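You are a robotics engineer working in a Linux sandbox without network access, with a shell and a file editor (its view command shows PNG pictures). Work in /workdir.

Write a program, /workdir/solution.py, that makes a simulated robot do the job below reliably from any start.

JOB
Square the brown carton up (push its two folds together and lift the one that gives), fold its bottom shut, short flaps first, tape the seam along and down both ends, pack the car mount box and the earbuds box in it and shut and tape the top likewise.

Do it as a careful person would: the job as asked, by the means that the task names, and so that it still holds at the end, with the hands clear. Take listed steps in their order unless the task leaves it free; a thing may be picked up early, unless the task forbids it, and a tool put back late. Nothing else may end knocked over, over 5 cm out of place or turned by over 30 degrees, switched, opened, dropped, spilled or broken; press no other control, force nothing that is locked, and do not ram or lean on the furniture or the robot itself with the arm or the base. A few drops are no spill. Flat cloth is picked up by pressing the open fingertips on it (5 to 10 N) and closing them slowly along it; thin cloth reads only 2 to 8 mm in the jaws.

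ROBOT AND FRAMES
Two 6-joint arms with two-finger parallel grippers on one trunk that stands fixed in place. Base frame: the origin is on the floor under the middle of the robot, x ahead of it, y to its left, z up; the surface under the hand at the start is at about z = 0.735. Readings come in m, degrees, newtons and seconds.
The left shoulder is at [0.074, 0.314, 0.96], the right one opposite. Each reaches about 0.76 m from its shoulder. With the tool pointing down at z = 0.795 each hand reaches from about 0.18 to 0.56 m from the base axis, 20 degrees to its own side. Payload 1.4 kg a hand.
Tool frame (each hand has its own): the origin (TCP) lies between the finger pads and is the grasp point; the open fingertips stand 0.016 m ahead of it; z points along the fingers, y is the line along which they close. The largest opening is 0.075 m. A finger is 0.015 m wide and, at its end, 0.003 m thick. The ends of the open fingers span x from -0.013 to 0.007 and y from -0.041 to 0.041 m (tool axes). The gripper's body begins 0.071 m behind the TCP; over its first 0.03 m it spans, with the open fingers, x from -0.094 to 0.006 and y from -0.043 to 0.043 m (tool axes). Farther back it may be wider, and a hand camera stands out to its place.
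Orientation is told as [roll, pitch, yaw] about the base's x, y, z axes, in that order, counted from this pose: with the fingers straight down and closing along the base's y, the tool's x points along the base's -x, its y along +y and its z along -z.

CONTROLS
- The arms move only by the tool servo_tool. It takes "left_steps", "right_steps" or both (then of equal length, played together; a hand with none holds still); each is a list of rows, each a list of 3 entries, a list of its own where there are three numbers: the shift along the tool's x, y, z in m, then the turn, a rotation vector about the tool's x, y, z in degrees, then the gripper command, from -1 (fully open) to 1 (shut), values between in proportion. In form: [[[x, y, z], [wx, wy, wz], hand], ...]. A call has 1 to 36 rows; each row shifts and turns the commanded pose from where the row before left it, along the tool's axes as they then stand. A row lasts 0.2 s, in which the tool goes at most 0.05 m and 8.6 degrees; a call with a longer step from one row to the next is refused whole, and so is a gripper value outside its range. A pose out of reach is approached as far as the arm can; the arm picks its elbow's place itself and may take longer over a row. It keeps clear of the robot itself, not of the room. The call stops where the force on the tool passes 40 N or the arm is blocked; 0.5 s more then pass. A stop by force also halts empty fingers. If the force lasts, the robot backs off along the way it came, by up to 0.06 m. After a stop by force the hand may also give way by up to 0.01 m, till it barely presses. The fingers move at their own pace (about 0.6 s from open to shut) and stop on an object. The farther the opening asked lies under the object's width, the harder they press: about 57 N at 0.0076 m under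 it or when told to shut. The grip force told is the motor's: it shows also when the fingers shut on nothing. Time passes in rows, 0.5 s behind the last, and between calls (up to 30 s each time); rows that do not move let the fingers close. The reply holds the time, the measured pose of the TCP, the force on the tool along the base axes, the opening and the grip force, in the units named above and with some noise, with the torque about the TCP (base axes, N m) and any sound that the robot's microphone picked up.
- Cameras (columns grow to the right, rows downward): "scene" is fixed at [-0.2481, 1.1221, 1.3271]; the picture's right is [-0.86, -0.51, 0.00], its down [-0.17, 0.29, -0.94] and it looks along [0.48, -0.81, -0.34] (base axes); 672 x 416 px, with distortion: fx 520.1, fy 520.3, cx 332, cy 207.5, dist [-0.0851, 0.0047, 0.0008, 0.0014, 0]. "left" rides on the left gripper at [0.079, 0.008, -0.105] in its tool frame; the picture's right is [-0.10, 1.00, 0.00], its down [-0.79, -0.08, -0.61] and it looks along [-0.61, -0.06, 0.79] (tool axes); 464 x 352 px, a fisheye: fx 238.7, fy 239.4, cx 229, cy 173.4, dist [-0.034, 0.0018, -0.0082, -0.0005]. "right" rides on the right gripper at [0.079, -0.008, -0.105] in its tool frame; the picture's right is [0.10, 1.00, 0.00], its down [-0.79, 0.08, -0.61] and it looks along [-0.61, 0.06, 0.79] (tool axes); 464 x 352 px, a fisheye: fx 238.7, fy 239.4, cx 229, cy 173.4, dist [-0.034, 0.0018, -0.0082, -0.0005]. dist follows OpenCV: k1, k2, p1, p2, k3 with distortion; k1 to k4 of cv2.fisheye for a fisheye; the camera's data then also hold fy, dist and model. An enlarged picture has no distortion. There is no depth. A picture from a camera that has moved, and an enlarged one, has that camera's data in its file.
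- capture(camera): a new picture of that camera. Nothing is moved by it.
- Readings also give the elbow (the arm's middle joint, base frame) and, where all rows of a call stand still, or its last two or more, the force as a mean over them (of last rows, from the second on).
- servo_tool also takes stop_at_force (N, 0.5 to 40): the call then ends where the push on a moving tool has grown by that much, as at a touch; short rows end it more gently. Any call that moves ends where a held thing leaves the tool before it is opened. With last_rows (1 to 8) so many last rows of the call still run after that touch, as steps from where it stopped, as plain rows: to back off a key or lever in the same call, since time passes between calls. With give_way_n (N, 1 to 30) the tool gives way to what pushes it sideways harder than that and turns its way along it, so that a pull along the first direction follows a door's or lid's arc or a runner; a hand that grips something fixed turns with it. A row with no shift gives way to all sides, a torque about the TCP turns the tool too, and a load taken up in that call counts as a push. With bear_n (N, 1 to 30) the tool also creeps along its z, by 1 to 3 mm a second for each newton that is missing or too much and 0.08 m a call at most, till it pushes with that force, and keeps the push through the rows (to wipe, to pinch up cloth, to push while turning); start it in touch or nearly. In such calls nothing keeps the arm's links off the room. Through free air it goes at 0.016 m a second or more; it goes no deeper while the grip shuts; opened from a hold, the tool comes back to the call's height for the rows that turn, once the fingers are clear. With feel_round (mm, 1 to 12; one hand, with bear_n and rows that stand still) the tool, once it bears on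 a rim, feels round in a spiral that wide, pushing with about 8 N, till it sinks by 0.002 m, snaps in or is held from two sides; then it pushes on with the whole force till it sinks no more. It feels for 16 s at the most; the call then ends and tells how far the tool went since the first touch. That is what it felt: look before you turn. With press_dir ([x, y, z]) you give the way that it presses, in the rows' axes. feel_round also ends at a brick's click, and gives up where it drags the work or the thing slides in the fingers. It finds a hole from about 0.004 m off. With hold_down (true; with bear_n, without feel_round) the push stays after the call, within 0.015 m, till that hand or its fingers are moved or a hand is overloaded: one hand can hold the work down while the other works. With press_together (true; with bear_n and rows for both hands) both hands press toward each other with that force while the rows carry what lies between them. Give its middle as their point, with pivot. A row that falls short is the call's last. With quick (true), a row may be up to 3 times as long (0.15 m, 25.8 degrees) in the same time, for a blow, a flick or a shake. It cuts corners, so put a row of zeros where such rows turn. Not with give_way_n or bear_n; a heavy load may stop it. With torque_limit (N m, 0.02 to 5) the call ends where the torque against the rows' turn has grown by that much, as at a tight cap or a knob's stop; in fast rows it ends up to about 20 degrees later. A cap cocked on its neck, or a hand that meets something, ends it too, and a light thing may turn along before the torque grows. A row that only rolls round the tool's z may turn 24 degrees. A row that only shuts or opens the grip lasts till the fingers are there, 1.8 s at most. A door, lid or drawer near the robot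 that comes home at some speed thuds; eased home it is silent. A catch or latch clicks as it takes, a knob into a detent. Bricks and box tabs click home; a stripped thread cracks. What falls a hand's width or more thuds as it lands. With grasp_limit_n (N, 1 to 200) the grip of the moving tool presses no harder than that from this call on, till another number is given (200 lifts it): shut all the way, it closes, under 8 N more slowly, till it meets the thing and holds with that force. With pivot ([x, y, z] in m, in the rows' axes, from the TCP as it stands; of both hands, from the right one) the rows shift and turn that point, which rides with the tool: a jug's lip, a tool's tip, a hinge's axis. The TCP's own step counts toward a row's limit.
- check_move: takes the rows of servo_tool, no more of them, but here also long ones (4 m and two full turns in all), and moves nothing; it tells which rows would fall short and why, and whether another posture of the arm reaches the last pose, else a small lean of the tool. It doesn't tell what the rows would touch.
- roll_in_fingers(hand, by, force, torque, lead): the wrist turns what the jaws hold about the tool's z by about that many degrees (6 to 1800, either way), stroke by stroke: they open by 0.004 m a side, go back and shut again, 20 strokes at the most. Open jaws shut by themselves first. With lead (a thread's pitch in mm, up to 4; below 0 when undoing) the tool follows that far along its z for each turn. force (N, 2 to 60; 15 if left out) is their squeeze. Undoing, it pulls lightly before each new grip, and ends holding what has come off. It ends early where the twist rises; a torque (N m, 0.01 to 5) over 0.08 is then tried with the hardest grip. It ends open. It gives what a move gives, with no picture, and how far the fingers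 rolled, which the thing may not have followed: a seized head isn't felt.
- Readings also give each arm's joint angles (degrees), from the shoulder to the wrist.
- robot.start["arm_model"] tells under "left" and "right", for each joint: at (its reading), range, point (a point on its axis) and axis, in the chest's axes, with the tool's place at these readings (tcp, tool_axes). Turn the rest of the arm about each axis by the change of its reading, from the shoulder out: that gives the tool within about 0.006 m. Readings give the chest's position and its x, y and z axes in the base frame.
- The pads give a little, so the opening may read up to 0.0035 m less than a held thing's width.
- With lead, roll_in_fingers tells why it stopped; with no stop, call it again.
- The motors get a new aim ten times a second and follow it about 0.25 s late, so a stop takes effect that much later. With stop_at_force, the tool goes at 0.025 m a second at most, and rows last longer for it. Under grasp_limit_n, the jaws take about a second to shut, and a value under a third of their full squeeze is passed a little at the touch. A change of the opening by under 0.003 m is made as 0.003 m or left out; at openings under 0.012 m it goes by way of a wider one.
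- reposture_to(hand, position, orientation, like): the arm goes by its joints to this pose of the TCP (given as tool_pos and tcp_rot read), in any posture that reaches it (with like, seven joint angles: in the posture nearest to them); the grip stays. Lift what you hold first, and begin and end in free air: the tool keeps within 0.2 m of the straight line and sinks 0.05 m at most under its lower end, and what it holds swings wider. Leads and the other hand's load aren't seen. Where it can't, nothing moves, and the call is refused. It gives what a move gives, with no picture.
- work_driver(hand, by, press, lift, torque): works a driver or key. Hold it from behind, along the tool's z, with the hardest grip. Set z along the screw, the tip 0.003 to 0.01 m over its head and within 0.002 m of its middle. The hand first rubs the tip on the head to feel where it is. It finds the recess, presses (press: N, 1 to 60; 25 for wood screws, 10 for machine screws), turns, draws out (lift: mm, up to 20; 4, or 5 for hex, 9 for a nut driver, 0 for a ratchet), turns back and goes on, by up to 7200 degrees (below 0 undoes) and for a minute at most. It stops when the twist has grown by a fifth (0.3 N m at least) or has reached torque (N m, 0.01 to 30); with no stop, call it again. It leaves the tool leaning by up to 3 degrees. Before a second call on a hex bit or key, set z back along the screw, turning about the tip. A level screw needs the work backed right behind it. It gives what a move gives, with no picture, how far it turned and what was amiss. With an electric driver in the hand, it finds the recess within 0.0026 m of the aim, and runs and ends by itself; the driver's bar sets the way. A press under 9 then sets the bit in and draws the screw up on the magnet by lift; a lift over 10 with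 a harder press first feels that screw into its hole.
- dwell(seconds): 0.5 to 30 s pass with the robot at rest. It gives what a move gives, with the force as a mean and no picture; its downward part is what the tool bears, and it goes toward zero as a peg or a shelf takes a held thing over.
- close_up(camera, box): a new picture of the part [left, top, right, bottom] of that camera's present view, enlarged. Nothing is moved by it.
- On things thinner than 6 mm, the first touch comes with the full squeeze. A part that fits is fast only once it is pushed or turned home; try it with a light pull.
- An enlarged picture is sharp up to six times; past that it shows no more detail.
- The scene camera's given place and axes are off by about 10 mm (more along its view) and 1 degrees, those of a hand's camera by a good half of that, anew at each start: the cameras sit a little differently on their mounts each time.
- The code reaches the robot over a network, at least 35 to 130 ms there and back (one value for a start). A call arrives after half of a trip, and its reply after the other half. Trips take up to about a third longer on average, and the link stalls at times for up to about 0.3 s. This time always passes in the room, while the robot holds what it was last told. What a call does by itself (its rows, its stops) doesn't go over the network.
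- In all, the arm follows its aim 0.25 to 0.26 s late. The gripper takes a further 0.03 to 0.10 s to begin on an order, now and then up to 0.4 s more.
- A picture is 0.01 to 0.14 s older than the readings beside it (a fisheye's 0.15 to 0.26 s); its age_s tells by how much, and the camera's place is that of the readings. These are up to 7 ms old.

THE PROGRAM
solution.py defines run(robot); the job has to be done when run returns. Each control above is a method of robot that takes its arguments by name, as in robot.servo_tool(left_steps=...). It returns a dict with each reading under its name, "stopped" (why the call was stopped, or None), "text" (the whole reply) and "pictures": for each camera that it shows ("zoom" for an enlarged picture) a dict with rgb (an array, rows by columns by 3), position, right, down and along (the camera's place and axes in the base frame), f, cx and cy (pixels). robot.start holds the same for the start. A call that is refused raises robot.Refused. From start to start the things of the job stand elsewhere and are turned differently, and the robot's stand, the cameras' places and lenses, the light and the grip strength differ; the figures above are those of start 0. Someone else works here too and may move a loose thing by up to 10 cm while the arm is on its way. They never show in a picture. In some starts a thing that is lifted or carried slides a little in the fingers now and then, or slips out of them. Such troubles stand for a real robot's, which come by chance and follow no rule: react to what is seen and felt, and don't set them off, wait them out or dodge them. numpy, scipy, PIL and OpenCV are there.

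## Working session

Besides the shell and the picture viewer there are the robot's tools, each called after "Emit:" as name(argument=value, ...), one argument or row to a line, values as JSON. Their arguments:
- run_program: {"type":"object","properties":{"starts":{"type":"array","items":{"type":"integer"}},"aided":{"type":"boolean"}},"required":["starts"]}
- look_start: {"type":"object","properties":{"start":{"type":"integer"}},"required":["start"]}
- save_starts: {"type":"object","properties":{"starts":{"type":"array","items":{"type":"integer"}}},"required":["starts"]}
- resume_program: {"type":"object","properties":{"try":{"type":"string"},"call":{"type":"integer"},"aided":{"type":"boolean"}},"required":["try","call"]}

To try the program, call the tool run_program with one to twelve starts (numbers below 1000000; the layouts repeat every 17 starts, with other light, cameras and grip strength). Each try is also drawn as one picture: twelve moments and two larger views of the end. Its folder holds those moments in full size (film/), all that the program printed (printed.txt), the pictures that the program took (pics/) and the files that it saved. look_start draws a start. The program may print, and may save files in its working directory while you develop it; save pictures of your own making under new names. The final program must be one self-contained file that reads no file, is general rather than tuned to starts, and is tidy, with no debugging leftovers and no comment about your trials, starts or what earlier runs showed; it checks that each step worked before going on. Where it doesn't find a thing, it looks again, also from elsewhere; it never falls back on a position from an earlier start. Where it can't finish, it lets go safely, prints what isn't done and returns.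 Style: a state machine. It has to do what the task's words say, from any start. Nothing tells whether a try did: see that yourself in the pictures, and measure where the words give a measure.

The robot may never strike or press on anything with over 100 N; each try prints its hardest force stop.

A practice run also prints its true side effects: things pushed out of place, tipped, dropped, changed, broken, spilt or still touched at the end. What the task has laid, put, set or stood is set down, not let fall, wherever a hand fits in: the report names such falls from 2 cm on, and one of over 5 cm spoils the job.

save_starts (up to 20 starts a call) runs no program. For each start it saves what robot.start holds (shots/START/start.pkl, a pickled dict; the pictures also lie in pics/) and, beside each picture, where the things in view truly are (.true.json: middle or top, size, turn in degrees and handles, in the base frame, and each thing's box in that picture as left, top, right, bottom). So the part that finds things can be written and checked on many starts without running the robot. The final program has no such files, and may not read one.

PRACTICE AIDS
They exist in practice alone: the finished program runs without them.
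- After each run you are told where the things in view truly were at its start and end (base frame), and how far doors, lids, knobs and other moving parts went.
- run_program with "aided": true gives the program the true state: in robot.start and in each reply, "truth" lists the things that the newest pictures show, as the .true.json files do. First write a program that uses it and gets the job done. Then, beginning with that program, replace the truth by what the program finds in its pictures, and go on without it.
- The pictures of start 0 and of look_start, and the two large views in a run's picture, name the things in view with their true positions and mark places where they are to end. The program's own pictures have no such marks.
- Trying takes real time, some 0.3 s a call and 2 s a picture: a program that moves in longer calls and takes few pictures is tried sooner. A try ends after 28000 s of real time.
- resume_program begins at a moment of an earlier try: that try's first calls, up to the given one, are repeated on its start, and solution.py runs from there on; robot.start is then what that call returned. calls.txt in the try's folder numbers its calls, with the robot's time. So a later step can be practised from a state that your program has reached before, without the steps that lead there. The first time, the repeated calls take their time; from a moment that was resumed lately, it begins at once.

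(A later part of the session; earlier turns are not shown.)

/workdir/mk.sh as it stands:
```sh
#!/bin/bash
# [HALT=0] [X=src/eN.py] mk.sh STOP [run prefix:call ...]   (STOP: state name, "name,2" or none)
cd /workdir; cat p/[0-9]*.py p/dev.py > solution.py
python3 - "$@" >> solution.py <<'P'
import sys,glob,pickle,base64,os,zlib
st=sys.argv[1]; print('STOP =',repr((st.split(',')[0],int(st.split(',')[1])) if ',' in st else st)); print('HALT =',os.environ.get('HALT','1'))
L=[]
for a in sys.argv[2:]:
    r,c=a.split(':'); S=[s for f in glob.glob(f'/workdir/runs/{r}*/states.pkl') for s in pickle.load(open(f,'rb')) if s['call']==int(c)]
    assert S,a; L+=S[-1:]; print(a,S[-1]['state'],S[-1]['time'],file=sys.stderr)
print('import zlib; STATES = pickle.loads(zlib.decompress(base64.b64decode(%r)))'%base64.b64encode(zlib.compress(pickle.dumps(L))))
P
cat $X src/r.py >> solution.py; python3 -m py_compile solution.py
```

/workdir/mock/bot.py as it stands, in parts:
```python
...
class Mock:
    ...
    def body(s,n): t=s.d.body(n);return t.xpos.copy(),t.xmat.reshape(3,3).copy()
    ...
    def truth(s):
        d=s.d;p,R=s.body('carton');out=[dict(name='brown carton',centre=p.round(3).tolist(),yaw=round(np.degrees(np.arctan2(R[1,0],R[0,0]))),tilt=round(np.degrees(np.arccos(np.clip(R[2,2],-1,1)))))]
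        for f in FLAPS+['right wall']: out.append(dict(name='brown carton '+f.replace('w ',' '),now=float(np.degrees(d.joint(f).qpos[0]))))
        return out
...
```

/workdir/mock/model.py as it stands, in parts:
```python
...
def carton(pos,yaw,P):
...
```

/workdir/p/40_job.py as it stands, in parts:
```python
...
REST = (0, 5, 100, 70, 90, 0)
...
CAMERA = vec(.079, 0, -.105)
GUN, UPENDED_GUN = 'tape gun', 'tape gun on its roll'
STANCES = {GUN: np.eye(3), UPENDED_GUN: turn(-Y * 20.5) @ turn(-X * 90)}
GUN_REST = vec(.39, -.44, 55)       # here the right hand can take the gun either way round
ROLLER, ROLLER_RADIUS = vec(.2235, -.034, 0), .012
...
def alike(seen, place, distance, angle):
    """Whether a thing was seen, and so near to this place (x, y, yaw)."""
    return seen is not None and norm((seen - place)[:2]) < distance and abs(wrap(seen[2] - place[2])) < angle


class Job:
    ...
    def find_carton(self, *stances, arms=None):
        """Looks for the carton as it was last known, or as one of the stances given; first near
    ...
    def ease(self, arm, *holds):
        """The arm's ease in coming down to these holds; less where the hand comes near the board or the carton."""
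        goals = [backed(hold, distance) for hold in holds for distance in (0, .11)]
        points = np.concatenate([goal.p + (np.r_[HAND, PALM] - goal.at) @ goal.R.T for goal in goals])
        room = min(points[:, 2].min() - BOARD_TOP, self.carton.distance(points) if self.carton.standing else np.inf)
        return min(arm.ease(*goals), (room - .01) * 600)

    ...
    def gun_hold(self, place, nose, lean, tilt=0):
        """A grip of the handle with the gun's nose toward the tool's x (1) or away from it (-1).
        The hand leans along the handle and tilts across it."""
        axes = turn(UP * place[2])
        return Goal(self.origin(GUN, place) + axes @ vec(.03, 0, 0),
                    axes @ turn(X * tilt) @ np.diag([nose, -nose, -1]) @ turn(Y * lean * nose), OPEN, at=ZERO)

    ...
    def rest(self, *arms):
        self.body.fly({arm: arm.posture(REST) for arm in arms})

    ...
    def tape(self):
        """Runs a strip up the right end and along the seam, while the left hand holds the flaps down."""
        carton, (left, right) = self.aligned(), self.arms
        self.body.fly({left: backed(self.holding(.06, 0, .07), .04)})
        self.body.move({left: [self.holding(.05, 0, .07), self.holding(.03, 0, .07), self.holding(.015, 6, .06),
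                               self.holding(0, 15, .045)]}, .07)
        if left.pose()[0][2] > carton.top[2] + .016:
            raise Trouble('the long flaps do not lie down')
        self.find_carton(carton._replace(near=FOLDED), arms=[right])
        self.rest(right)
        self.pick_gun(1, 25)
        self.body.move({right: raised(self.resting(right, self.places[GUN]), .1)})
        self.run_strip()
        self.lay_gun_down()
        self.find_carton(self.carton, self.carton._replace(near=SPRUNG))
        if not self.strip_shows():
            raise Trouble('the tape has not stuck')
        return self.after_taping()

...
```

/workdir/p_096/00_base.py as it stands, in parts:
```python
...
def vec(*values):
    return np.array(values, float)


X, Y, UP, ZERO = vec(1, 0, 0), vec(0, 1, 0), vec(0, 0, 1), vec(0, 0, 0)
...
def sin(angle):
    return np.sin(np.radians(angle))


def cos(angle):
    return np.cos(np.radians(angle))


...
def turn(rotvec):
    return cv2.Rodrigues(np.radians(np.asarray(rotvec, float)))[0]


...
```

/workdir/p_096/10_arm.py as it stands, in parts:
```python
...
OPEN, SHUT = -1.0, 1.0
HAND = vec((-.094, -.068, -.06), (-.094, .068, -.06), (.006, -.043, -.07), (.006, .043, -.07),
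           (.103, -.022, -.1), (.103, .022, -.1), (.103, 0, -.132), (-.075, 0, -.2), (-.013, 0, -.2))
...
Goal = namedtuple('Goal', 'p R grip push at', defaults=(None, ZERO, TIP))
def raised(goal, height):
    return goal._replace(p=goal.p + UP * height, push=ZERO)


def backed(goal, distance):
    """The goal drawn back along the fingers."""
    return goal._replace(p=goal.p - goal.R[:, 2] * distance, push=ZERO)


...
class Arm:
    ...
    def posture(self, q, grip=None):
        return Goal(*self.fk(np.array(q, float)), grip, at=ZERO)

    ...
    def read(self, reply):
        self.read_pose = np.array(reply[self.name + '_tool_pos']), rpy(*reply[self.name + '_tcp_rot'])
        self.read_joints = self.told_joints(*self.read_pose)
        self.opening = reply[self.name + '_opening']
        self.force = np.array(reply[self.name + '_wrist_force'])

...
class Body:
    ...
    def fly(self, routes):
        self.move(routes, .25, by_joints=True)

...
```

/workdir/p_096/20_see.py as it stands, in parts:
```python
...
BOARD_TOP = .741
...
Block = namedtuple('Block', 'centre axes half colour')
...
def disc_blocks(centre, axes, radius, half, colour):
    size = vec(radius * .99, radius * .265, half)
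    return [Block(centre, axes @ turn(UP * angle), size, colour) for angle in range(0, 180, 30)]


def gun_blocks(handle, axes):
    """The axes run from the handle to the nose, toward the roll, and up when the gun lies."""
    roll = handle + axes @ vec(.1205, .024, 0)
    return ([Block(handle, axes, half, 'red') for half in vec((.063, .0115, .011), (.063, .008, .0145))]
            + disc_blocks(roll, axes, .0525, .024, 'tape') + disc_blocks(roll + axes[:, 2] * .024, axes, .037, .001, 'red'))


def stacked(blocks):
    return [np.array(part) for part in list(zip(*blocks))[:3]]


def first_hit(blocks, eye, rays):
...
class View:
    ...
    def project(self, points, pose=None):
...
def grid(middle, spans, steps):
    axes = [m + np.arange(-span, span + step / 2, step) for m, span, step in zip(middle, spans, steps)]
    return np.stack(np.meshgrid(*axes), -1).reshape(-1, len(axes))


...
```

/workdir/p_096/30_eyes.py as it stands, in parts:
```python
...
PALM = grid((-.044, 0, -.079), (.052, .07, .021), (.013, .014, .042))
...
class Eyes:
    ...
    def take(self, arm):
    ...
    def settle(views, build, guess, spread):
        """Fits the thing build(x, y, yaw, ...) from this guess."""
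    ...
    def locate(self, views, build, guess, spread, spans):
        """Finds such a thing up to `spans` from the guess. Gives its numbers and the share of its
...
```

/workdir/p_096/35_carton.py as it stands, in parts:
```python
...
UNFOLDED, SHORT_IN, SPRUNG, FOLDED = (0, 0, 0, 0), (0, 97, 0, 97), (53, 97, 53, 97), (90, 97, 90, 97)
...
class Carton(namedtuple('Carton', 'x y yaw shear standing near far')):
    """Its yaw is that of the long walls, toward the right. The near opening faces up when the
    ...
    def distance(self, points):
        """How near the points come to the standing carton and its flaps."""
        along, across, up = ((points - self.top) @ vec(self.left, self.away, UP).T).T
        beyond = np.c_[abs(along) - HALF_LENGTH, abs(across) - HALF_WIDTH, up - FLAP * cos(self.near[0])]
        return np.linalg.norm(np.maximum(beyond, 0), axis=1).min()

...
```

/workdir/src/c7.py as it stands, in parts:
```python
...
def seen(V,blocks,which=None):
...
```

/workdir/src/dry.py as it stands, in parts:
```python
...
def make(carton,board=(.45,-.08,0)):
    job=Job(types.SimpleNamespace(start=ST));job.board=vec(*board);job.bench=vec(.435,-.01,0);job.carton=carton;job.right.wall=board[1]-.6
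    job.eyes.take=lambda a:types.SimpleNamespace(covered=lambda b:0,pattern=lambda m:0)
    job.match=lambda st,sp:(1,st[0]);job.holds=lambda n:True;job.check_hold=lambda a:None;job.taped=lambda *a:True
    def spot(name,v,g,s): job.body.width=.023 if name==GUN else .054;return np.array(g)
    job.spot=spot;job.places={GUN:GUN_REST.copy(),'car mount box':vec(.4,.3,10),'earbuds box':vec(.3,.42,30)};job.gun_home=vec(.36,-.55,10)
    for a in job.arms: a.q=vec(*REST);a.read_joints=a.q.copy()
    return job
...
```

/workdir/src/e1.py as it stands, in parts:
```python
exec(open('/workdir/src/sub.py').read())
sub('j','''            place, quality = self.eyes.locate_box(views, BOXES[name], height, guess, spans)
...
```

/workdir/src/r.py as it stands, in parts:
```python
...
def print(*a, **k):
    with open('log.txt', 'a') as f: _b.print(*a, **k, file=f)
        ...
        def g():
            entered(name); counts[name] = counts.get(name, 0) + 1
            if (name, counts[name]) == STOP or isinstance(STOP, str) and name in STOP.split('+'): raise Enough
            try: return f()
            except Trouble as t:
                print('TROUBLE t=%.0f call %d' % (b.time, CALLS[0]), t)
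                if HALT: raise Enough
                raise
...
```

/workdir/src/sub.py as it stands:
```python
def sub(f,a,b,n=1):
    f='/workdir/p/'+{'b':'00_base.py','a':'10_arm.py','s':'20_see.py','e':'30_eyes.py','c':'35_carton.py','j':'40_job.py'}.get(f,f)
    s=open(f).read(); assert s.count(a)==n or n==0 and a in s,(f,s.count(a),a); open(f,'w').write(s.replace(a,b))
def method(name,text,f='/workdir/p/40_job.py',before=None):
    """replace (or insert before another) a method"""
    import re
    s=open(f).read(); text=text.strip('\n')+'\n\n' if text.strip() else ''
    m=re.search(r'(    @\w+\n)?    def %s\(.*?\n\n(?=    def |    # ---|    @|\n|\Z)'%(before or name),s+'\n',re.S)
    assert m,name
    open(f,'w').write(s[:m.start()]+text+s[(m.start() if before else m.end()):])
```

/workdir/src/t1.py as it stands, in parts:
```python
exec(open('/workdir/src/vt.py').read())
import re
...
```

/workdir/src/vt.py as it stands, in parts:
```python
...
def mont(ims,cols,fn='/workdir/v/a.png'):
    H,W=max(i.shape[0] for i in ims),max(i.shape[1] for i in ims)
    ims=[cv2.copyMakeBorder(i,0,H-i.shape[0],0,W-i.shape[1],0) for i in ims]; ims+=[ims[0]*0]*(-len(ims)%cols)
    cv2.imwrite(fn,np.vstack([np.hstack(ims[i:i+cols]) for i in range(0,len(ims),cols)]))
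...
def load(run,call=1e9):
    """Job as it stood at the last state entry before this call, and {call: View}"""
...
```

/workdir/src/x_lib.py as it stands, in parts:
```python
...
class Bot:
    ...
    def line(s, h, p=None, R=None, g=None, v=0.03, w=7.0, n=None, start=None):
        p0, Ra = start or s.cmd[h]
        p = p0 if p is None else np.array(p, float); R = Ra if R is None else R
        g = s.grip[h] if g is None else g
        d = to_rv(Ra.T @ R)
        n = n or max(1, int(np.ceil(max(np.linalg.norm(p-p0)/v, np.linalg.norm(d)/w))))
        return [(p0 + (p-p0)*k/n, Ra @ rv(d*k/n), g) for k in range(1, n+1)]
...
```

View /workdir/v/a.png

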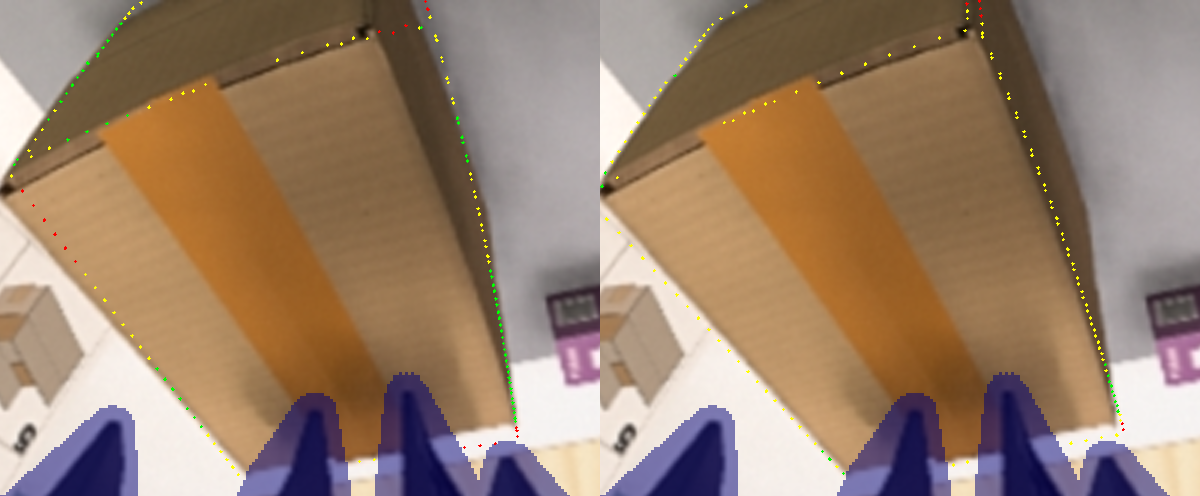

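```bash
cd /workdir && python3 - <<'P'
exec(open('/workdir/src/sub.py').read())
sub('j',"""        self.find_carton(carton._replace(near=FOLDED), arms=[right])
""","""        seen = self.find_carton(carton._replace(near=FOLDED), arms=[right])
        if alike(vec(*seen[:3]), carton[:3], .02, 8):       # one hand's view counts for less than that of both
            self.carton = Carton(*np.average([carton[:3], seen[:3]], 0, (2, 1)), *seen[3:])
""")
P
cat > src/e_gun.py <<'P'
def experiment(job):
    arm = job.left
    for q in (REST, (-35, 0, 110, 55, 90, 0), (35, 0, 110, 55, 90, 0), (0, -15, 130, 25, 90, 0)):
        job.body.fly({arm: arm.posture(q, OPEN)}); job.eyes.take(arm)
    place = vec(.435, .252, 76)
    for nose in (1, -1):
        hold = job.gun_hold(place, nose, 10)
        print(nose, job.ease(arm, hold))
        if job.ease(arm, hold) > -5:
            for h in (.16, .11, .07):
                job.body.fly({arm: backed(hold, h)}); job.eyes.take(arm)
            job.body.fly({arm: backed(hold, .16)})
    job.rest(arm)
P
X=src/e_gun.py ./mk.sh none 096_start34:323
```

```text
096_start34:323 return_gun 776.3
```

Emit:
resume_program(
  try="runs/096_start34",
  call=323,
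  aided=true,
)

```text
start 34: the program ran to its end; ended at 793 s after 16 calls; force stops 0; side effects: none; picture: runs/098_start34/film.png
truly, at the start (base frame, m): brown carton middle [0.435, -0.01, 0.743], turned -90.0 degrees; car mount box middle [0.335, 0.272, 0.765], turned -138.0 degrees; brown carton inside top [0.39, -0.01, 0.819], turned -90.0 degrees; earbuds box middle [0.555, 0.281, 0.757], turned 176.0 degrees; red tape gun middle [0.479, -0.436, 0.77], turned 10.0 degrees; brown carton right bottom flap middle [0.35, -0.196, 0.745], turned to -0.0 degrees (shut 90.0, open 0.0); brown carton back bottom flap middle [0.346, -0.16, 0.752], turned to 0.0 degrees (shut 90.0, open 0.0); short pink lead middle [0.519, 0.688, 0.737]; brown carton back wall middle [0.435, -0.16, 0.752], turned to 178.0 degrees (shut 90.0, open 0.0); short blue lead middle [0.519, 0.773, 0.737]; narrow pink plug middle [0.602, 0.669, 0.739], turned -90.0 degrees; brown carton back top flap middle [0.524, -0.16, 0.752], turned to 0.0 degrees (shut 90.0, open 0.0); wide pink plug middle [0.601, 0.709, 0.739], turned -90.0 degrees; short white lead middle [0.519, 0.858, 0.737]; packing board middle [0.485, -0.085, 0.738], turned -90.0 degrees
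truly, at the end (base frame, m): brown carton middle [0.331, 0.018, 0.867], turned -85.0 degrees; car mount box middle [0.331, 0.276, 0.765], turned -90.0 degrees; brown carton inside top [0.408, 0.025, 0.912], turned -85.0 degrees; earbuds box middle [0.555, 0.281, 0.757], turned 176.0 degrees; brown carton left wall middle [0.398, 0.138, 0.867], turned to 90.8 degrees (shut 90.0, open 0.0); brown carton left bottom flap middle [0.402, 0.1, 0.908], turned to 99.2 degrees (shut 90.0, open 0.0); brown carton right wall middle [0.418, -0.085, 0.867], turned to 90.8 degrees (shut 90.0, open 0.0); red tape gun middle [0.468, 0.345, 0.768], turned 76.0 degrees; brown carton left top flap middle [0.398, 0.137, 0.783], turned to 1.0 degrees (shut 90.0, open 0.0); brown carton right bottom flap middle [0.414, -0.048, 0.908], turned to 99.9 degrees (shut 90.0, open 0.0); brown carton front bottom flap middle [0.369, 0.022, 0.918], turned to 90.8 degrees (shut 90.0, open 0.0); brown carton right top flap middle [0.418, -0.085, 0.783], turned to 0.1 degrees (shut 90.0, open 0.0); brown carton back bottom flap middle [0.446, 0.031, 0.918], turned to 90.7 degrees (shut 90.0, open 0.0); brown carton back wall middle [0.484, 0.035, 0.867], turned to 89.2 degrees (shut 90.0, open 0.0); brown carton front top flap middle [0.332, 0.018, 0.779], turned to 0.7 degrees (shut 90.0, open 0.0); packing board middle [0.485, -0.085, 0.738], turned -90.0 degrees
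truly, parts that move: brown carton right bottom flap turns from 90 (shut) to 0 (open) degrees: -0 at the start, -0 to 163.7 on the way, 99.9 at the end; brown carton back bottom flap turns from 90 (shut) to 0 (open) degrees: 0 at the start, -14.3 to 90.8 on the way, 90.7 at the end; brown carton back wall turns from 90 (shut) to 0 (open) degrees: 178 at the start, 45 to 178 on the way, 89.2 at the end; brown carton back top flap turns from 90 (shut) to 0 (open) degrees: 0 at the start, -0.5 to 4.4 on the way, 1 at the end; brown carton front top flap turns from 90 (shut) to 0 (open) degrees: 0 at the start, -2.8 to 8.5 on the way, 0.7 at the end; brown carton left top flap turns from 90 (shut) to 0 (open) degrees: 0 at the start, 0 to 1.1 on the way, 1 at the end; brown carton left wall turns from 90 (shut) to 0 (open) degrees: 2 at the start, 2 to 135 on the way, 90.8 at the end; brown carton front bottom flap turns from 90 (shut) to 0 (open) degrees: 0 at the start, -0.1 to 90.8 on the way, 90.8 at the end
```

```bash
cd /workdir && cat runs/098_start34/log.txt | cut -c1-160; python3 - <<'P'
exec(open('src/vt.py').read())
job,V=load('098_start34')
ims=[]
for c,v in V.items():
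    im=np.ascontiguousarray(v.lens['rgb'][:270,:,::-1]); cv2.putText(im,str(c),(5,20),0,.7,(0,255,255),2); ims.append(im)
print(list(V)); mont(ims,3)
P
```

```text
1 -5.533513529984611
-1 1.8801762138995533
== return_gun t=793 call 339
[325, 327, 329, 331, 333, 335, 337]
```

View /workdir/v/a.png

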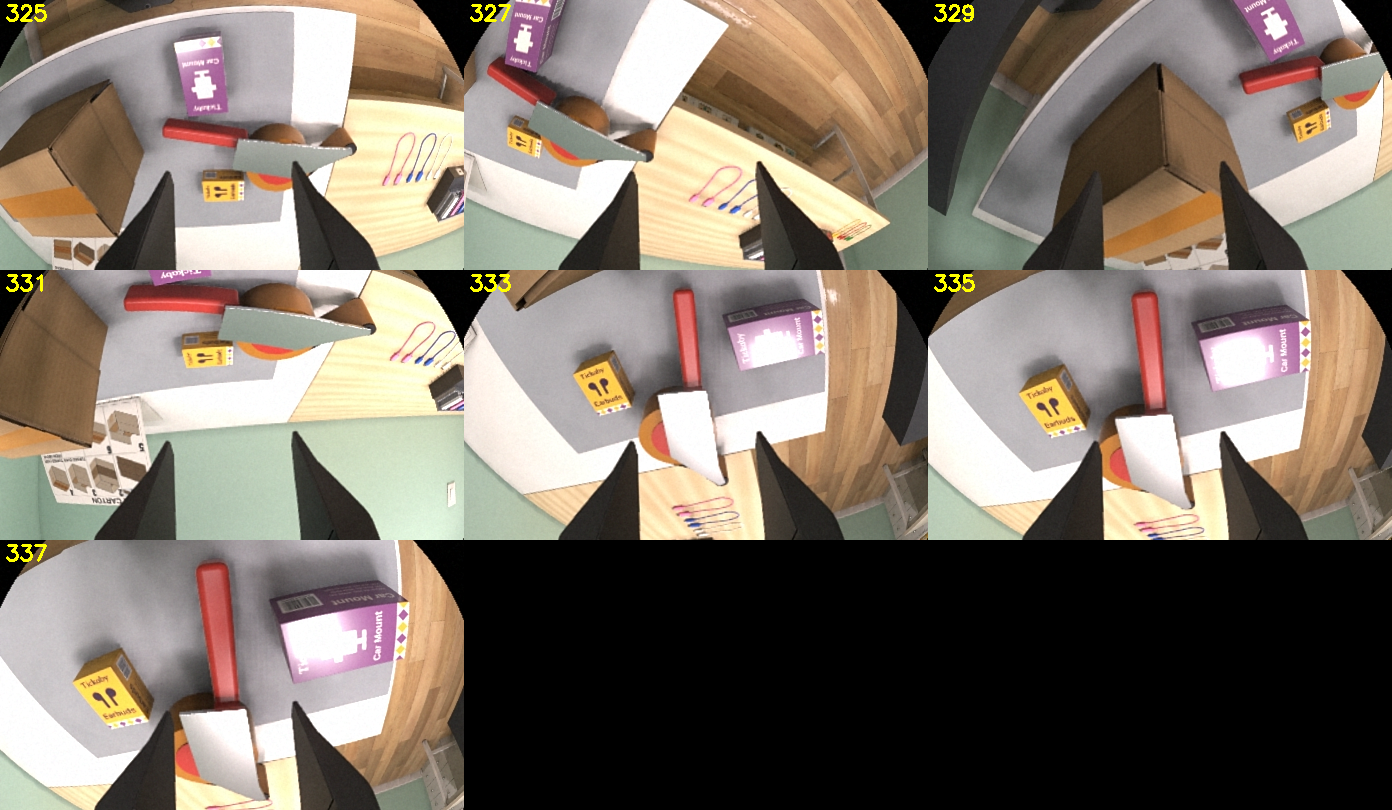

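```bash
cd /workdir && python3 - <<'P'
exec(open('src/vt.py').read())
job,V=load('098_start34')
F=turn(X*180)
gun=lambda x,y,yaw,z:gun_blocks(vec(x,y,z),turn(UP*yaw)@F)
vs=[V[c] for c in (325,327,331,333,335,337)]
m=job.eyes.settle(vs,gun,(.435,.252,76,.765),[.008]); print(m)
x,y,yaw,z=m.x; A=turn(UP*yaw)@F; o=vec(x,y,z)
ims=[]
for c in (327,331,335):
    v=V[c]; g=grid((.09,0,-.029),(.17,.09,0),(.0005,.0005,1)).reshape(361,681,3)
    px=v.project(o+g.reshape(-1,3)@A.T).reshape(361,681,2).astype(np.float32)
    im=cv2.remap(np.ascontiguousarray(v.lens['rgb'][...,::-1]),px[...,0],px[...,1],cv2.INTER_CUBIC)
    for k in np.arange(-.08,.261,.02): u=int((k+.08)/.0005); cv2.line(im,(u,0),(u,10),(255,0,0),1); cv2.putText(im,'%d'%round(k*1000),(u-10,22),0,.35,(255,0,0))
    for k in np.arange(-.08,.081,.02): u=int((k+.09)/.0005); cv2.line(im,(0,u),(680,u),(255,200,0),1); cv2.putText(im,'%d'%round(k*1000),(2,u),0,.35,(255,0,0))
    ims.append(im)
mont(ims,2)
P
```

```text
Match(weight=np.float64(120.6), share=np.float64(0.6400817995910021), x=array([ 0.44 ,  0.262, 73.205,  0.765]))
```

View /workdir/v/a.png

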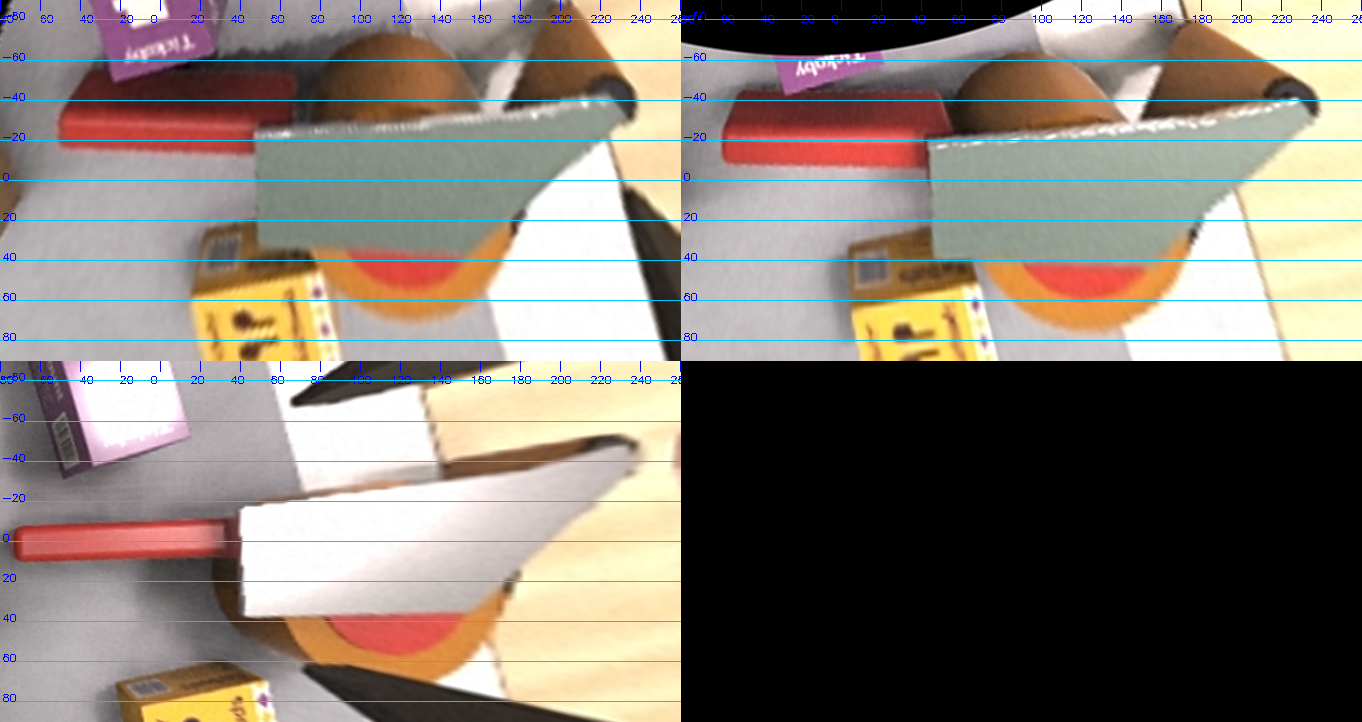

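```bash
cd /workdir && python3 - <<'P'
exec(open('/workdir/src/dry.py').read())
job=make(Carton(.425,0,-90,90,True,FOLDED,UNFOLDED))
def hold(o,A,nose,lean,tilt): return Goal(o+A[:,0]*(.03 if abs(tilt)<90 else .015),A@turn(X*tilt)@np.diag([nose,-nose,-1])@turn(Y*lean*nose),OPEN,at=ZERO)
G=list(itertools.product((-1,1),(10,20,30,40)))
print('stand poses (right, flipped grip)',G)
for x,y,yaw in itertools.product((.45,.5,.55),(-.25,-.3,-.36),(-60,-90,-120)):
    o=vec(x,y,BOARD_TOP+.0525+.1205*sin(10)+.024*cos(10)); A=turn(UP*yaw)@turn(Y*10)@turn(-X*90)
    def e(g):
        h=hold(o,A,*g,180); pts=h.p+np.r_[HAND,PALM]@h.R.T
        return min(job.right.ease(h,backed(h,.05),raised(h,.07),raised(backed(h,.05),.07)),(min(pts[:,2].min()-BOARD_TOP,job.carton.distance(pts))-.01)*600)
    print(x,y,yaw,[int(e(g)) for g in G])
print('handover')
for x,y,yaw in itertools.product((.25,.28),(-.13,-.17,-.2),(-30,-45,-60,-75)):
    o=vec(x,y,BOARD_TOP+.029); A=turn(UP*yaw)
    print(x,y,yaw,'L',[int(job.ease(job.left,hold(o,A,*g,0))) for g in G],'R',[int(job.ease(job.right,hold(o,A,*g,0))) for g in G])
P
```

```text
stand poses (right, flipped grip) [(-1, 10), (-1, 20), (-1, 30), (-1, 40), (1, 10), (1, 20), (1, 30), (1, 40)]
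0.45 -0.25 -60 [-40, -46, -50, -47, -54, -50, -40, -26]
0.45 -0.25 -90 [-59, -50, -33, -12, -39, -23, -4, -5]
0.45 -0.25 -120 [-29, -61, -42, -17, -5, -6, -14, -33]
0.45 -0.3 -60 [-32, -40, -46, -48, -52, -52, -46, -35]
0.45 -0.3 -90 [-60, -56, -44, -24, -48, -33, -15, 2]
0.45 -0.3 -120 [-42, -20, -27, -23, -14, -6, -6, -15]
0.45 -0.36 -60 [-22, -28, -36, -41, -42, -46, -46, -40]
0.45 -0.36 -90 [-53, -55, -49, -36, -52, -41, -25, -7]
0.45 -0.36 -120 [-51, -32, -11, -31, -24, -5, 6, 4]
0.5 -0.25 -60 [-26, -30, -32, -29, -36, -32, -25, -14]
0.5 -0.25 -90 [-41, -34, -21, -6, -26, -13, -6, -6]
0.5 -0.25 -120 [-21, -9, -36, -20, -6, -6, -6, -51]
0.5 -0.3 -60 [-21, -26, -29, -30, -34, -34, -29, -20]
0.5 -0.3 -90 [-41, -37, -28, -12, -32, -20, -6, 4]
0.5 -0.3 -120 [-28, -10, -44, -50, -6, -6, -6, -15]
0.5 -0.36 -60 [-13, -18, -23, -26, -28, -30, -28, -23]
0.5 -0.36 -90 [-37, -37, -31, -20, -35, -25, -13, 1]
0.5 -0.36 -120 [-34, -19, -1, -59, -13, 3, 9, 4]
0.55 -0.25 -60 [-14, -17, -18, -15, -22, -19, -13, -4]
0.55 -0.25 -90 [-26, -20, -10, 0, -15, -4, -6, -6]
0.55 -0.25 -120 [-11, -2, -46, -23, -6, -6, -6, -45]
0.55 -0.3 -60 [-11, -14, -16, -16, -21, -19, -15, -8]
0.55 -0.3 -90 [-27, -23, -15, -2, -19, -9, 2, 4]
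0.55 -0.3 -120 [-17, 0, -19, -51, 2, -6, -4, -17]
0.55 -0.36 -60 [-4, -8, -12, -13, -17, -17, -15, -10]
0.55 -0.36 -90 [-24, -22, -17, -8, -21, -13, -2, 10]
0.55 -0.36 -120 [-21, -8, 1, -43, -3, 10, 11, 4]
handover
0.25 -0.13 -30 L [-6, -9, -10, -10, -22, -22, -22, -23] R [-6, -9, -10, -10, -8, -10, -10, -10]
0.25 -0.13 -45 L [0, -2, -5, -10, -39, -38, -39, -40] R [0, -2, -5, -10, -9, -10, -10, -10]
0.25 -0.13 -60 L [7, 7, 5, -10, -55, -55, -55, -55] R [7, 7, -1, -12, -7, -8, -9, -10]
0.25 -0.13 -75 L [10, 10, 10, 8, -52, -52, -52, -53] R [6, -4, -15, -24, 0, -1, -9, -10]
0.25 -0.17 -30 L [-17, -9, -10, -10, -21, -20, -20, -22] R [-2, -9, -10, -10, -8, -10, -10, -10]
0.25 -0.17 -45 L [-18, -2, -5, -10, -37, -36, -37, -38] R [2, -2, -5, -10, -9, -10, -10, -10]
0.25 -0.17 -60 L [-18, 8, 5, -10, -53, -53, -53, -54] R [11, 8, 4, -10, -7, -8, -9, -10]
0.25 -0.17 -75 L [-18, 17, 16, 8, -54, -54, -54, -55] R [14, 1, -9, -20, 0, -1, -9, -10]
0.25 -0.2 -30 L [-38, -9, -10, -10, -20, -19, -19, -21] R [-2, -9, -10, -10, -8, -10, -10, -10]
0.25 -0.2 -45 L [-39, -2, -5, -10, -36, -35, -36, -38] R [2, -2, -5, -10, -9, -10, -10, -10]
0.25 -0.2 -60 L [-40, 8, 5, -10, -52, -52, -52, -53] R [11, 8, 5, -10, -7, -8, -9, -10]
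0.25 -0.2 -75 L [-40, 10, 18, 8, -55, -55, -55, -56] R [21, 8, -4, -17, 0, -1, -9, -10]
0.28 -0.13 -30 L [-6, -6, -6, -10, -26, -25, -26, -27] R [-6, -6, -6, -10, -1, 3, -9, -10]
0.28 -0.13 -45 L [-6, -6, -6, -10, -42, -42, -42, -43] R [-6, -6, -6, -10, -6, -3, -9, -10]
0.28 -0.13 -60 L [-6, -6, -6, -6, -58, -58, -58, -59] R [-6, -6, -6, -7, -6, -6, -8, -10]
0.28 -0.13 -75 L [-4, -6, -6, -6, -48, -48, -49, -49] R [-4, -6, -10, -20, -5, -5, -6, -6]
0.28 -0.17 -30 L [-26, 1, 1, -10, -24, -24, -24, -26] R [1, 1, 1, -10, 1, 4, -9, -10]
0.28 -0.17 -45 L [-27, 4, 4, -10, -40, -40, -40, -42] R [4, 4, 4, -10, 4, 4, -9, -10]
0.28 -0.17 -60 L [-28, 3, 3, 1, -56, -56, -56, -57] R [8, 3, 3, -2, 3, 3, -8, -10]
0.28 -0.17 -75 L [-28, 0, 0, 0, -51, -51, -51, -52] R [15, 0, -5, -16, 0, 0, 0, 0]
0.28 -0.2 -30 L [-47, -14, 2, -10, -23, -22, -23, -25] R [15, 8, 2, -10, 1, 6, -9, -10]
0.28 -0.2 -45 L [-49, -13, 8, -10, -39, -39, -39, -41] R [19, 15, 8, -10, 8, 5, -9, -10]
0.28 -0.2 -60 L [-49, -13, 12, 1, -55, -55, -55, -55] R [23, 13, 12, 1, 10, 8, -8, -10]
0.28 -0.2 -75 L [-49, -13, 4, 3, -52, -52, -52, -53] R [24, 12, 0, -12, 4, 3, 4, 1]
```

```bash
cd /workdir && python3 - <<'P'
exec(open('/workdir/src/sub.py').read())
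s=open('p/20_see.py').read()
a=s.index('def gun_blocks'); b=s.index('def stacked')
s=s[:a]+'''def gun_blocks(handle, axes):
    """The axes run from the handle to the nose, toward the roll, and up when the gun lies as it should.
    Its side plate only shows when it lies upside down."""
    roll, flipped = handle + axes @ vec(.1205, .024, 0), bool(axes[2, 2] < -.5)
    return ([Block(handle, axes, half, 'red') for half in vec((.063, .0115, .011), (.063, .008, .0145))]
            + disc_blocks(roll, axes, .0525, .024, 'tape')
            + disc_blocks(roll + axes[:, 2] * (-.024 if flipped else .024), axes, .037, .001, 'red')
            + [Block(handle + axes @ vec(.104, .009, -.028), axes, vec(.06, .03, .001), 'table')] * flipped)


'''+s[b:]
open('p/20_see.py','w').write(s)
sub('j',"""GUN, UPENDED_GUN = 'tape gun', 'tape gun on its roll'
STANCES = {GUN: np.eye(3), UPENDED_GUN: turn(-Y * 20.5) @ turn(-X * 90)}
""","""GUN, FLIPPED_GUN, UPENDED_GUN = 'tape gun', 'upside-down tape gun', 'tape gun on its roll'
STANCES = {GUN: np.eye(3), FLIPPED_GUN: turn(X * 180), UPENDED_GUN: turn(-Y * 20.5) @ turn(-X * 90)}
""")
P
cat > src/t_stance.py <<'P'
exec(open('/workdir/src/vt.py').read())
def test(run,calls,side):
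    job,V=load(run,calls[0]); vs=[V[c] for c in calls]; out=[]
    t=time.time()
    for name in STANCES:
        gun=lambda x,y,yaw,z:gun_blocks(vec(x,y,z),turn(UP*yaw)@STANCES[name])
        x,q=job.eyes.locate(vs,gun,(.42,.3*side,0,BOARD_TOP+.029),[.008],(.26,.4,175))
        out.append('%.2f (%.3f %.3f %.0f)'%(q,*x[:3]))
    g=[t for k,t in vs[-1].truth.items() if 'gun' in k]
    print(run,calls,' | '.join(out),g and (g[0]['handles'],g[0]['yaw'],g[0]['tilt']),'%.0fs'%(time.time()-t),flush=True)
for c in ([325],[327],[325,327],[335]): test('098_start34',c,1)
for r,c0 in (('095_start25',585),('095_start36',242),('096_start12',284),('096_start36',426),('096_start20',182),('096_start22',448),('096_start25',425),('096_start34',236)):
    S=[s['call'] for s in pickle.load(open(f'/workdir/runs/{r}/shots.pkl','rb')) if s['call']>c0 and s['arm']=='right']
    test(r,S[:1],-1)
    if r=='096_start34': test(r,S[:4],-1)
P
python3 src/t_stance.py
```

```text
098_start34 [325] 0.00 (0.420 0.300 0) | 0.75 (0.436 0.262 73) | 0.00 (0.420 0.300 0) ([[0.429, 0.259, 0.762]], 76.0, 176) 11s
098_start34 [327] 0.53 (0.420 0.250 -109) | 0.70 (0.432 0.270 70) | 0.34 (0.399 0.201 -145) ([[0.429, 0.259, 0.762]], 76.0, 176) 13s
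098_start34 [325, 327] 0.00 (0.420 0.300 0) | 0.59 (0.439 0.264 73) | 0.00 (0.420 0.300 0) ([[0.429, 0.259, 0.762]], 76.0, 176) 25s
098_start34 [335] 0.55 (0.431 0.234 -108) | 0.63 (0.439 0.256 76) | 0.00 (0.420 0.300 0) ([[0.429, 0.259, 0.762]], 76.0, 176) 12s
095_start25 [595] 0.00 (0.420 -0.300 0) | 0.00 (0.420 -0.300 0) | 0.00 (0.420 -0.300 0) ([[0.506, -0.525, 0.773]], 96.0, 90) 11s
095_start36 [252] 0.00 (0.420 -0.300 0) | 0.00 (0.420 -0.300 0) | 0.00 (0.420 -0.300 0) [] 12s
096_start12 [294] 0.00 (0.420 -0.300 0) | 0.00 (0.420 -0.300 0) | 0.81 (0.413 -0.502 83) ([[0.419, -0.509, 0.773]], 82.0, 90) 12s
096_start36 [436] 0.91 (0.371 -0.467 55) | 0.00 (0.420 -0.300 0) | 0.48 (0.374 -0.467 61) ([[0.373, -0.48, 0.77]], 53.0, 0) 13s
096_start20 [192] 0.91 (0.393 -0.461 57) | 0.00 (0.420 -0.300 0) | 0.40 (0.394 -0.462 75) ([[0.395, -0.468, 0.77]], 56.0, 0) 11s
096_start22 [458] 0.90 (0.400 -0.450 61) | 0.00 (0.420 -0.300 0) | 0.46 (0.404 -0.450 69) ([[0.406, -0.456, 0.77]], 60.0, 0) 12s
096_start25 [435] 0.88 (0.393 -0.450 60) | 0.00 (0.420 -0.300 0) | 0.48 (0.400 -0.450 68) ([[0.396, -0.45, 0.77]], 59.0, 0) 13s
096_start34 [246] 0.00 (0.420 -0.300 0) | 0.00 (0.420 -0.300 0) | 0.00 (0.420 -0.300 0) ([[0.429, 0.259, 0.762]], 76.0, 176) 13s
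096_start34 [246, 248, 250, 252] 0.00 (0.420 -0.300 0) | 0.00 (0.420 -0.300 0) | 0.00 (0.420 -0.300 0) ([[0.429, 0.259, 0.762]], 76.0, 176) 45s
```

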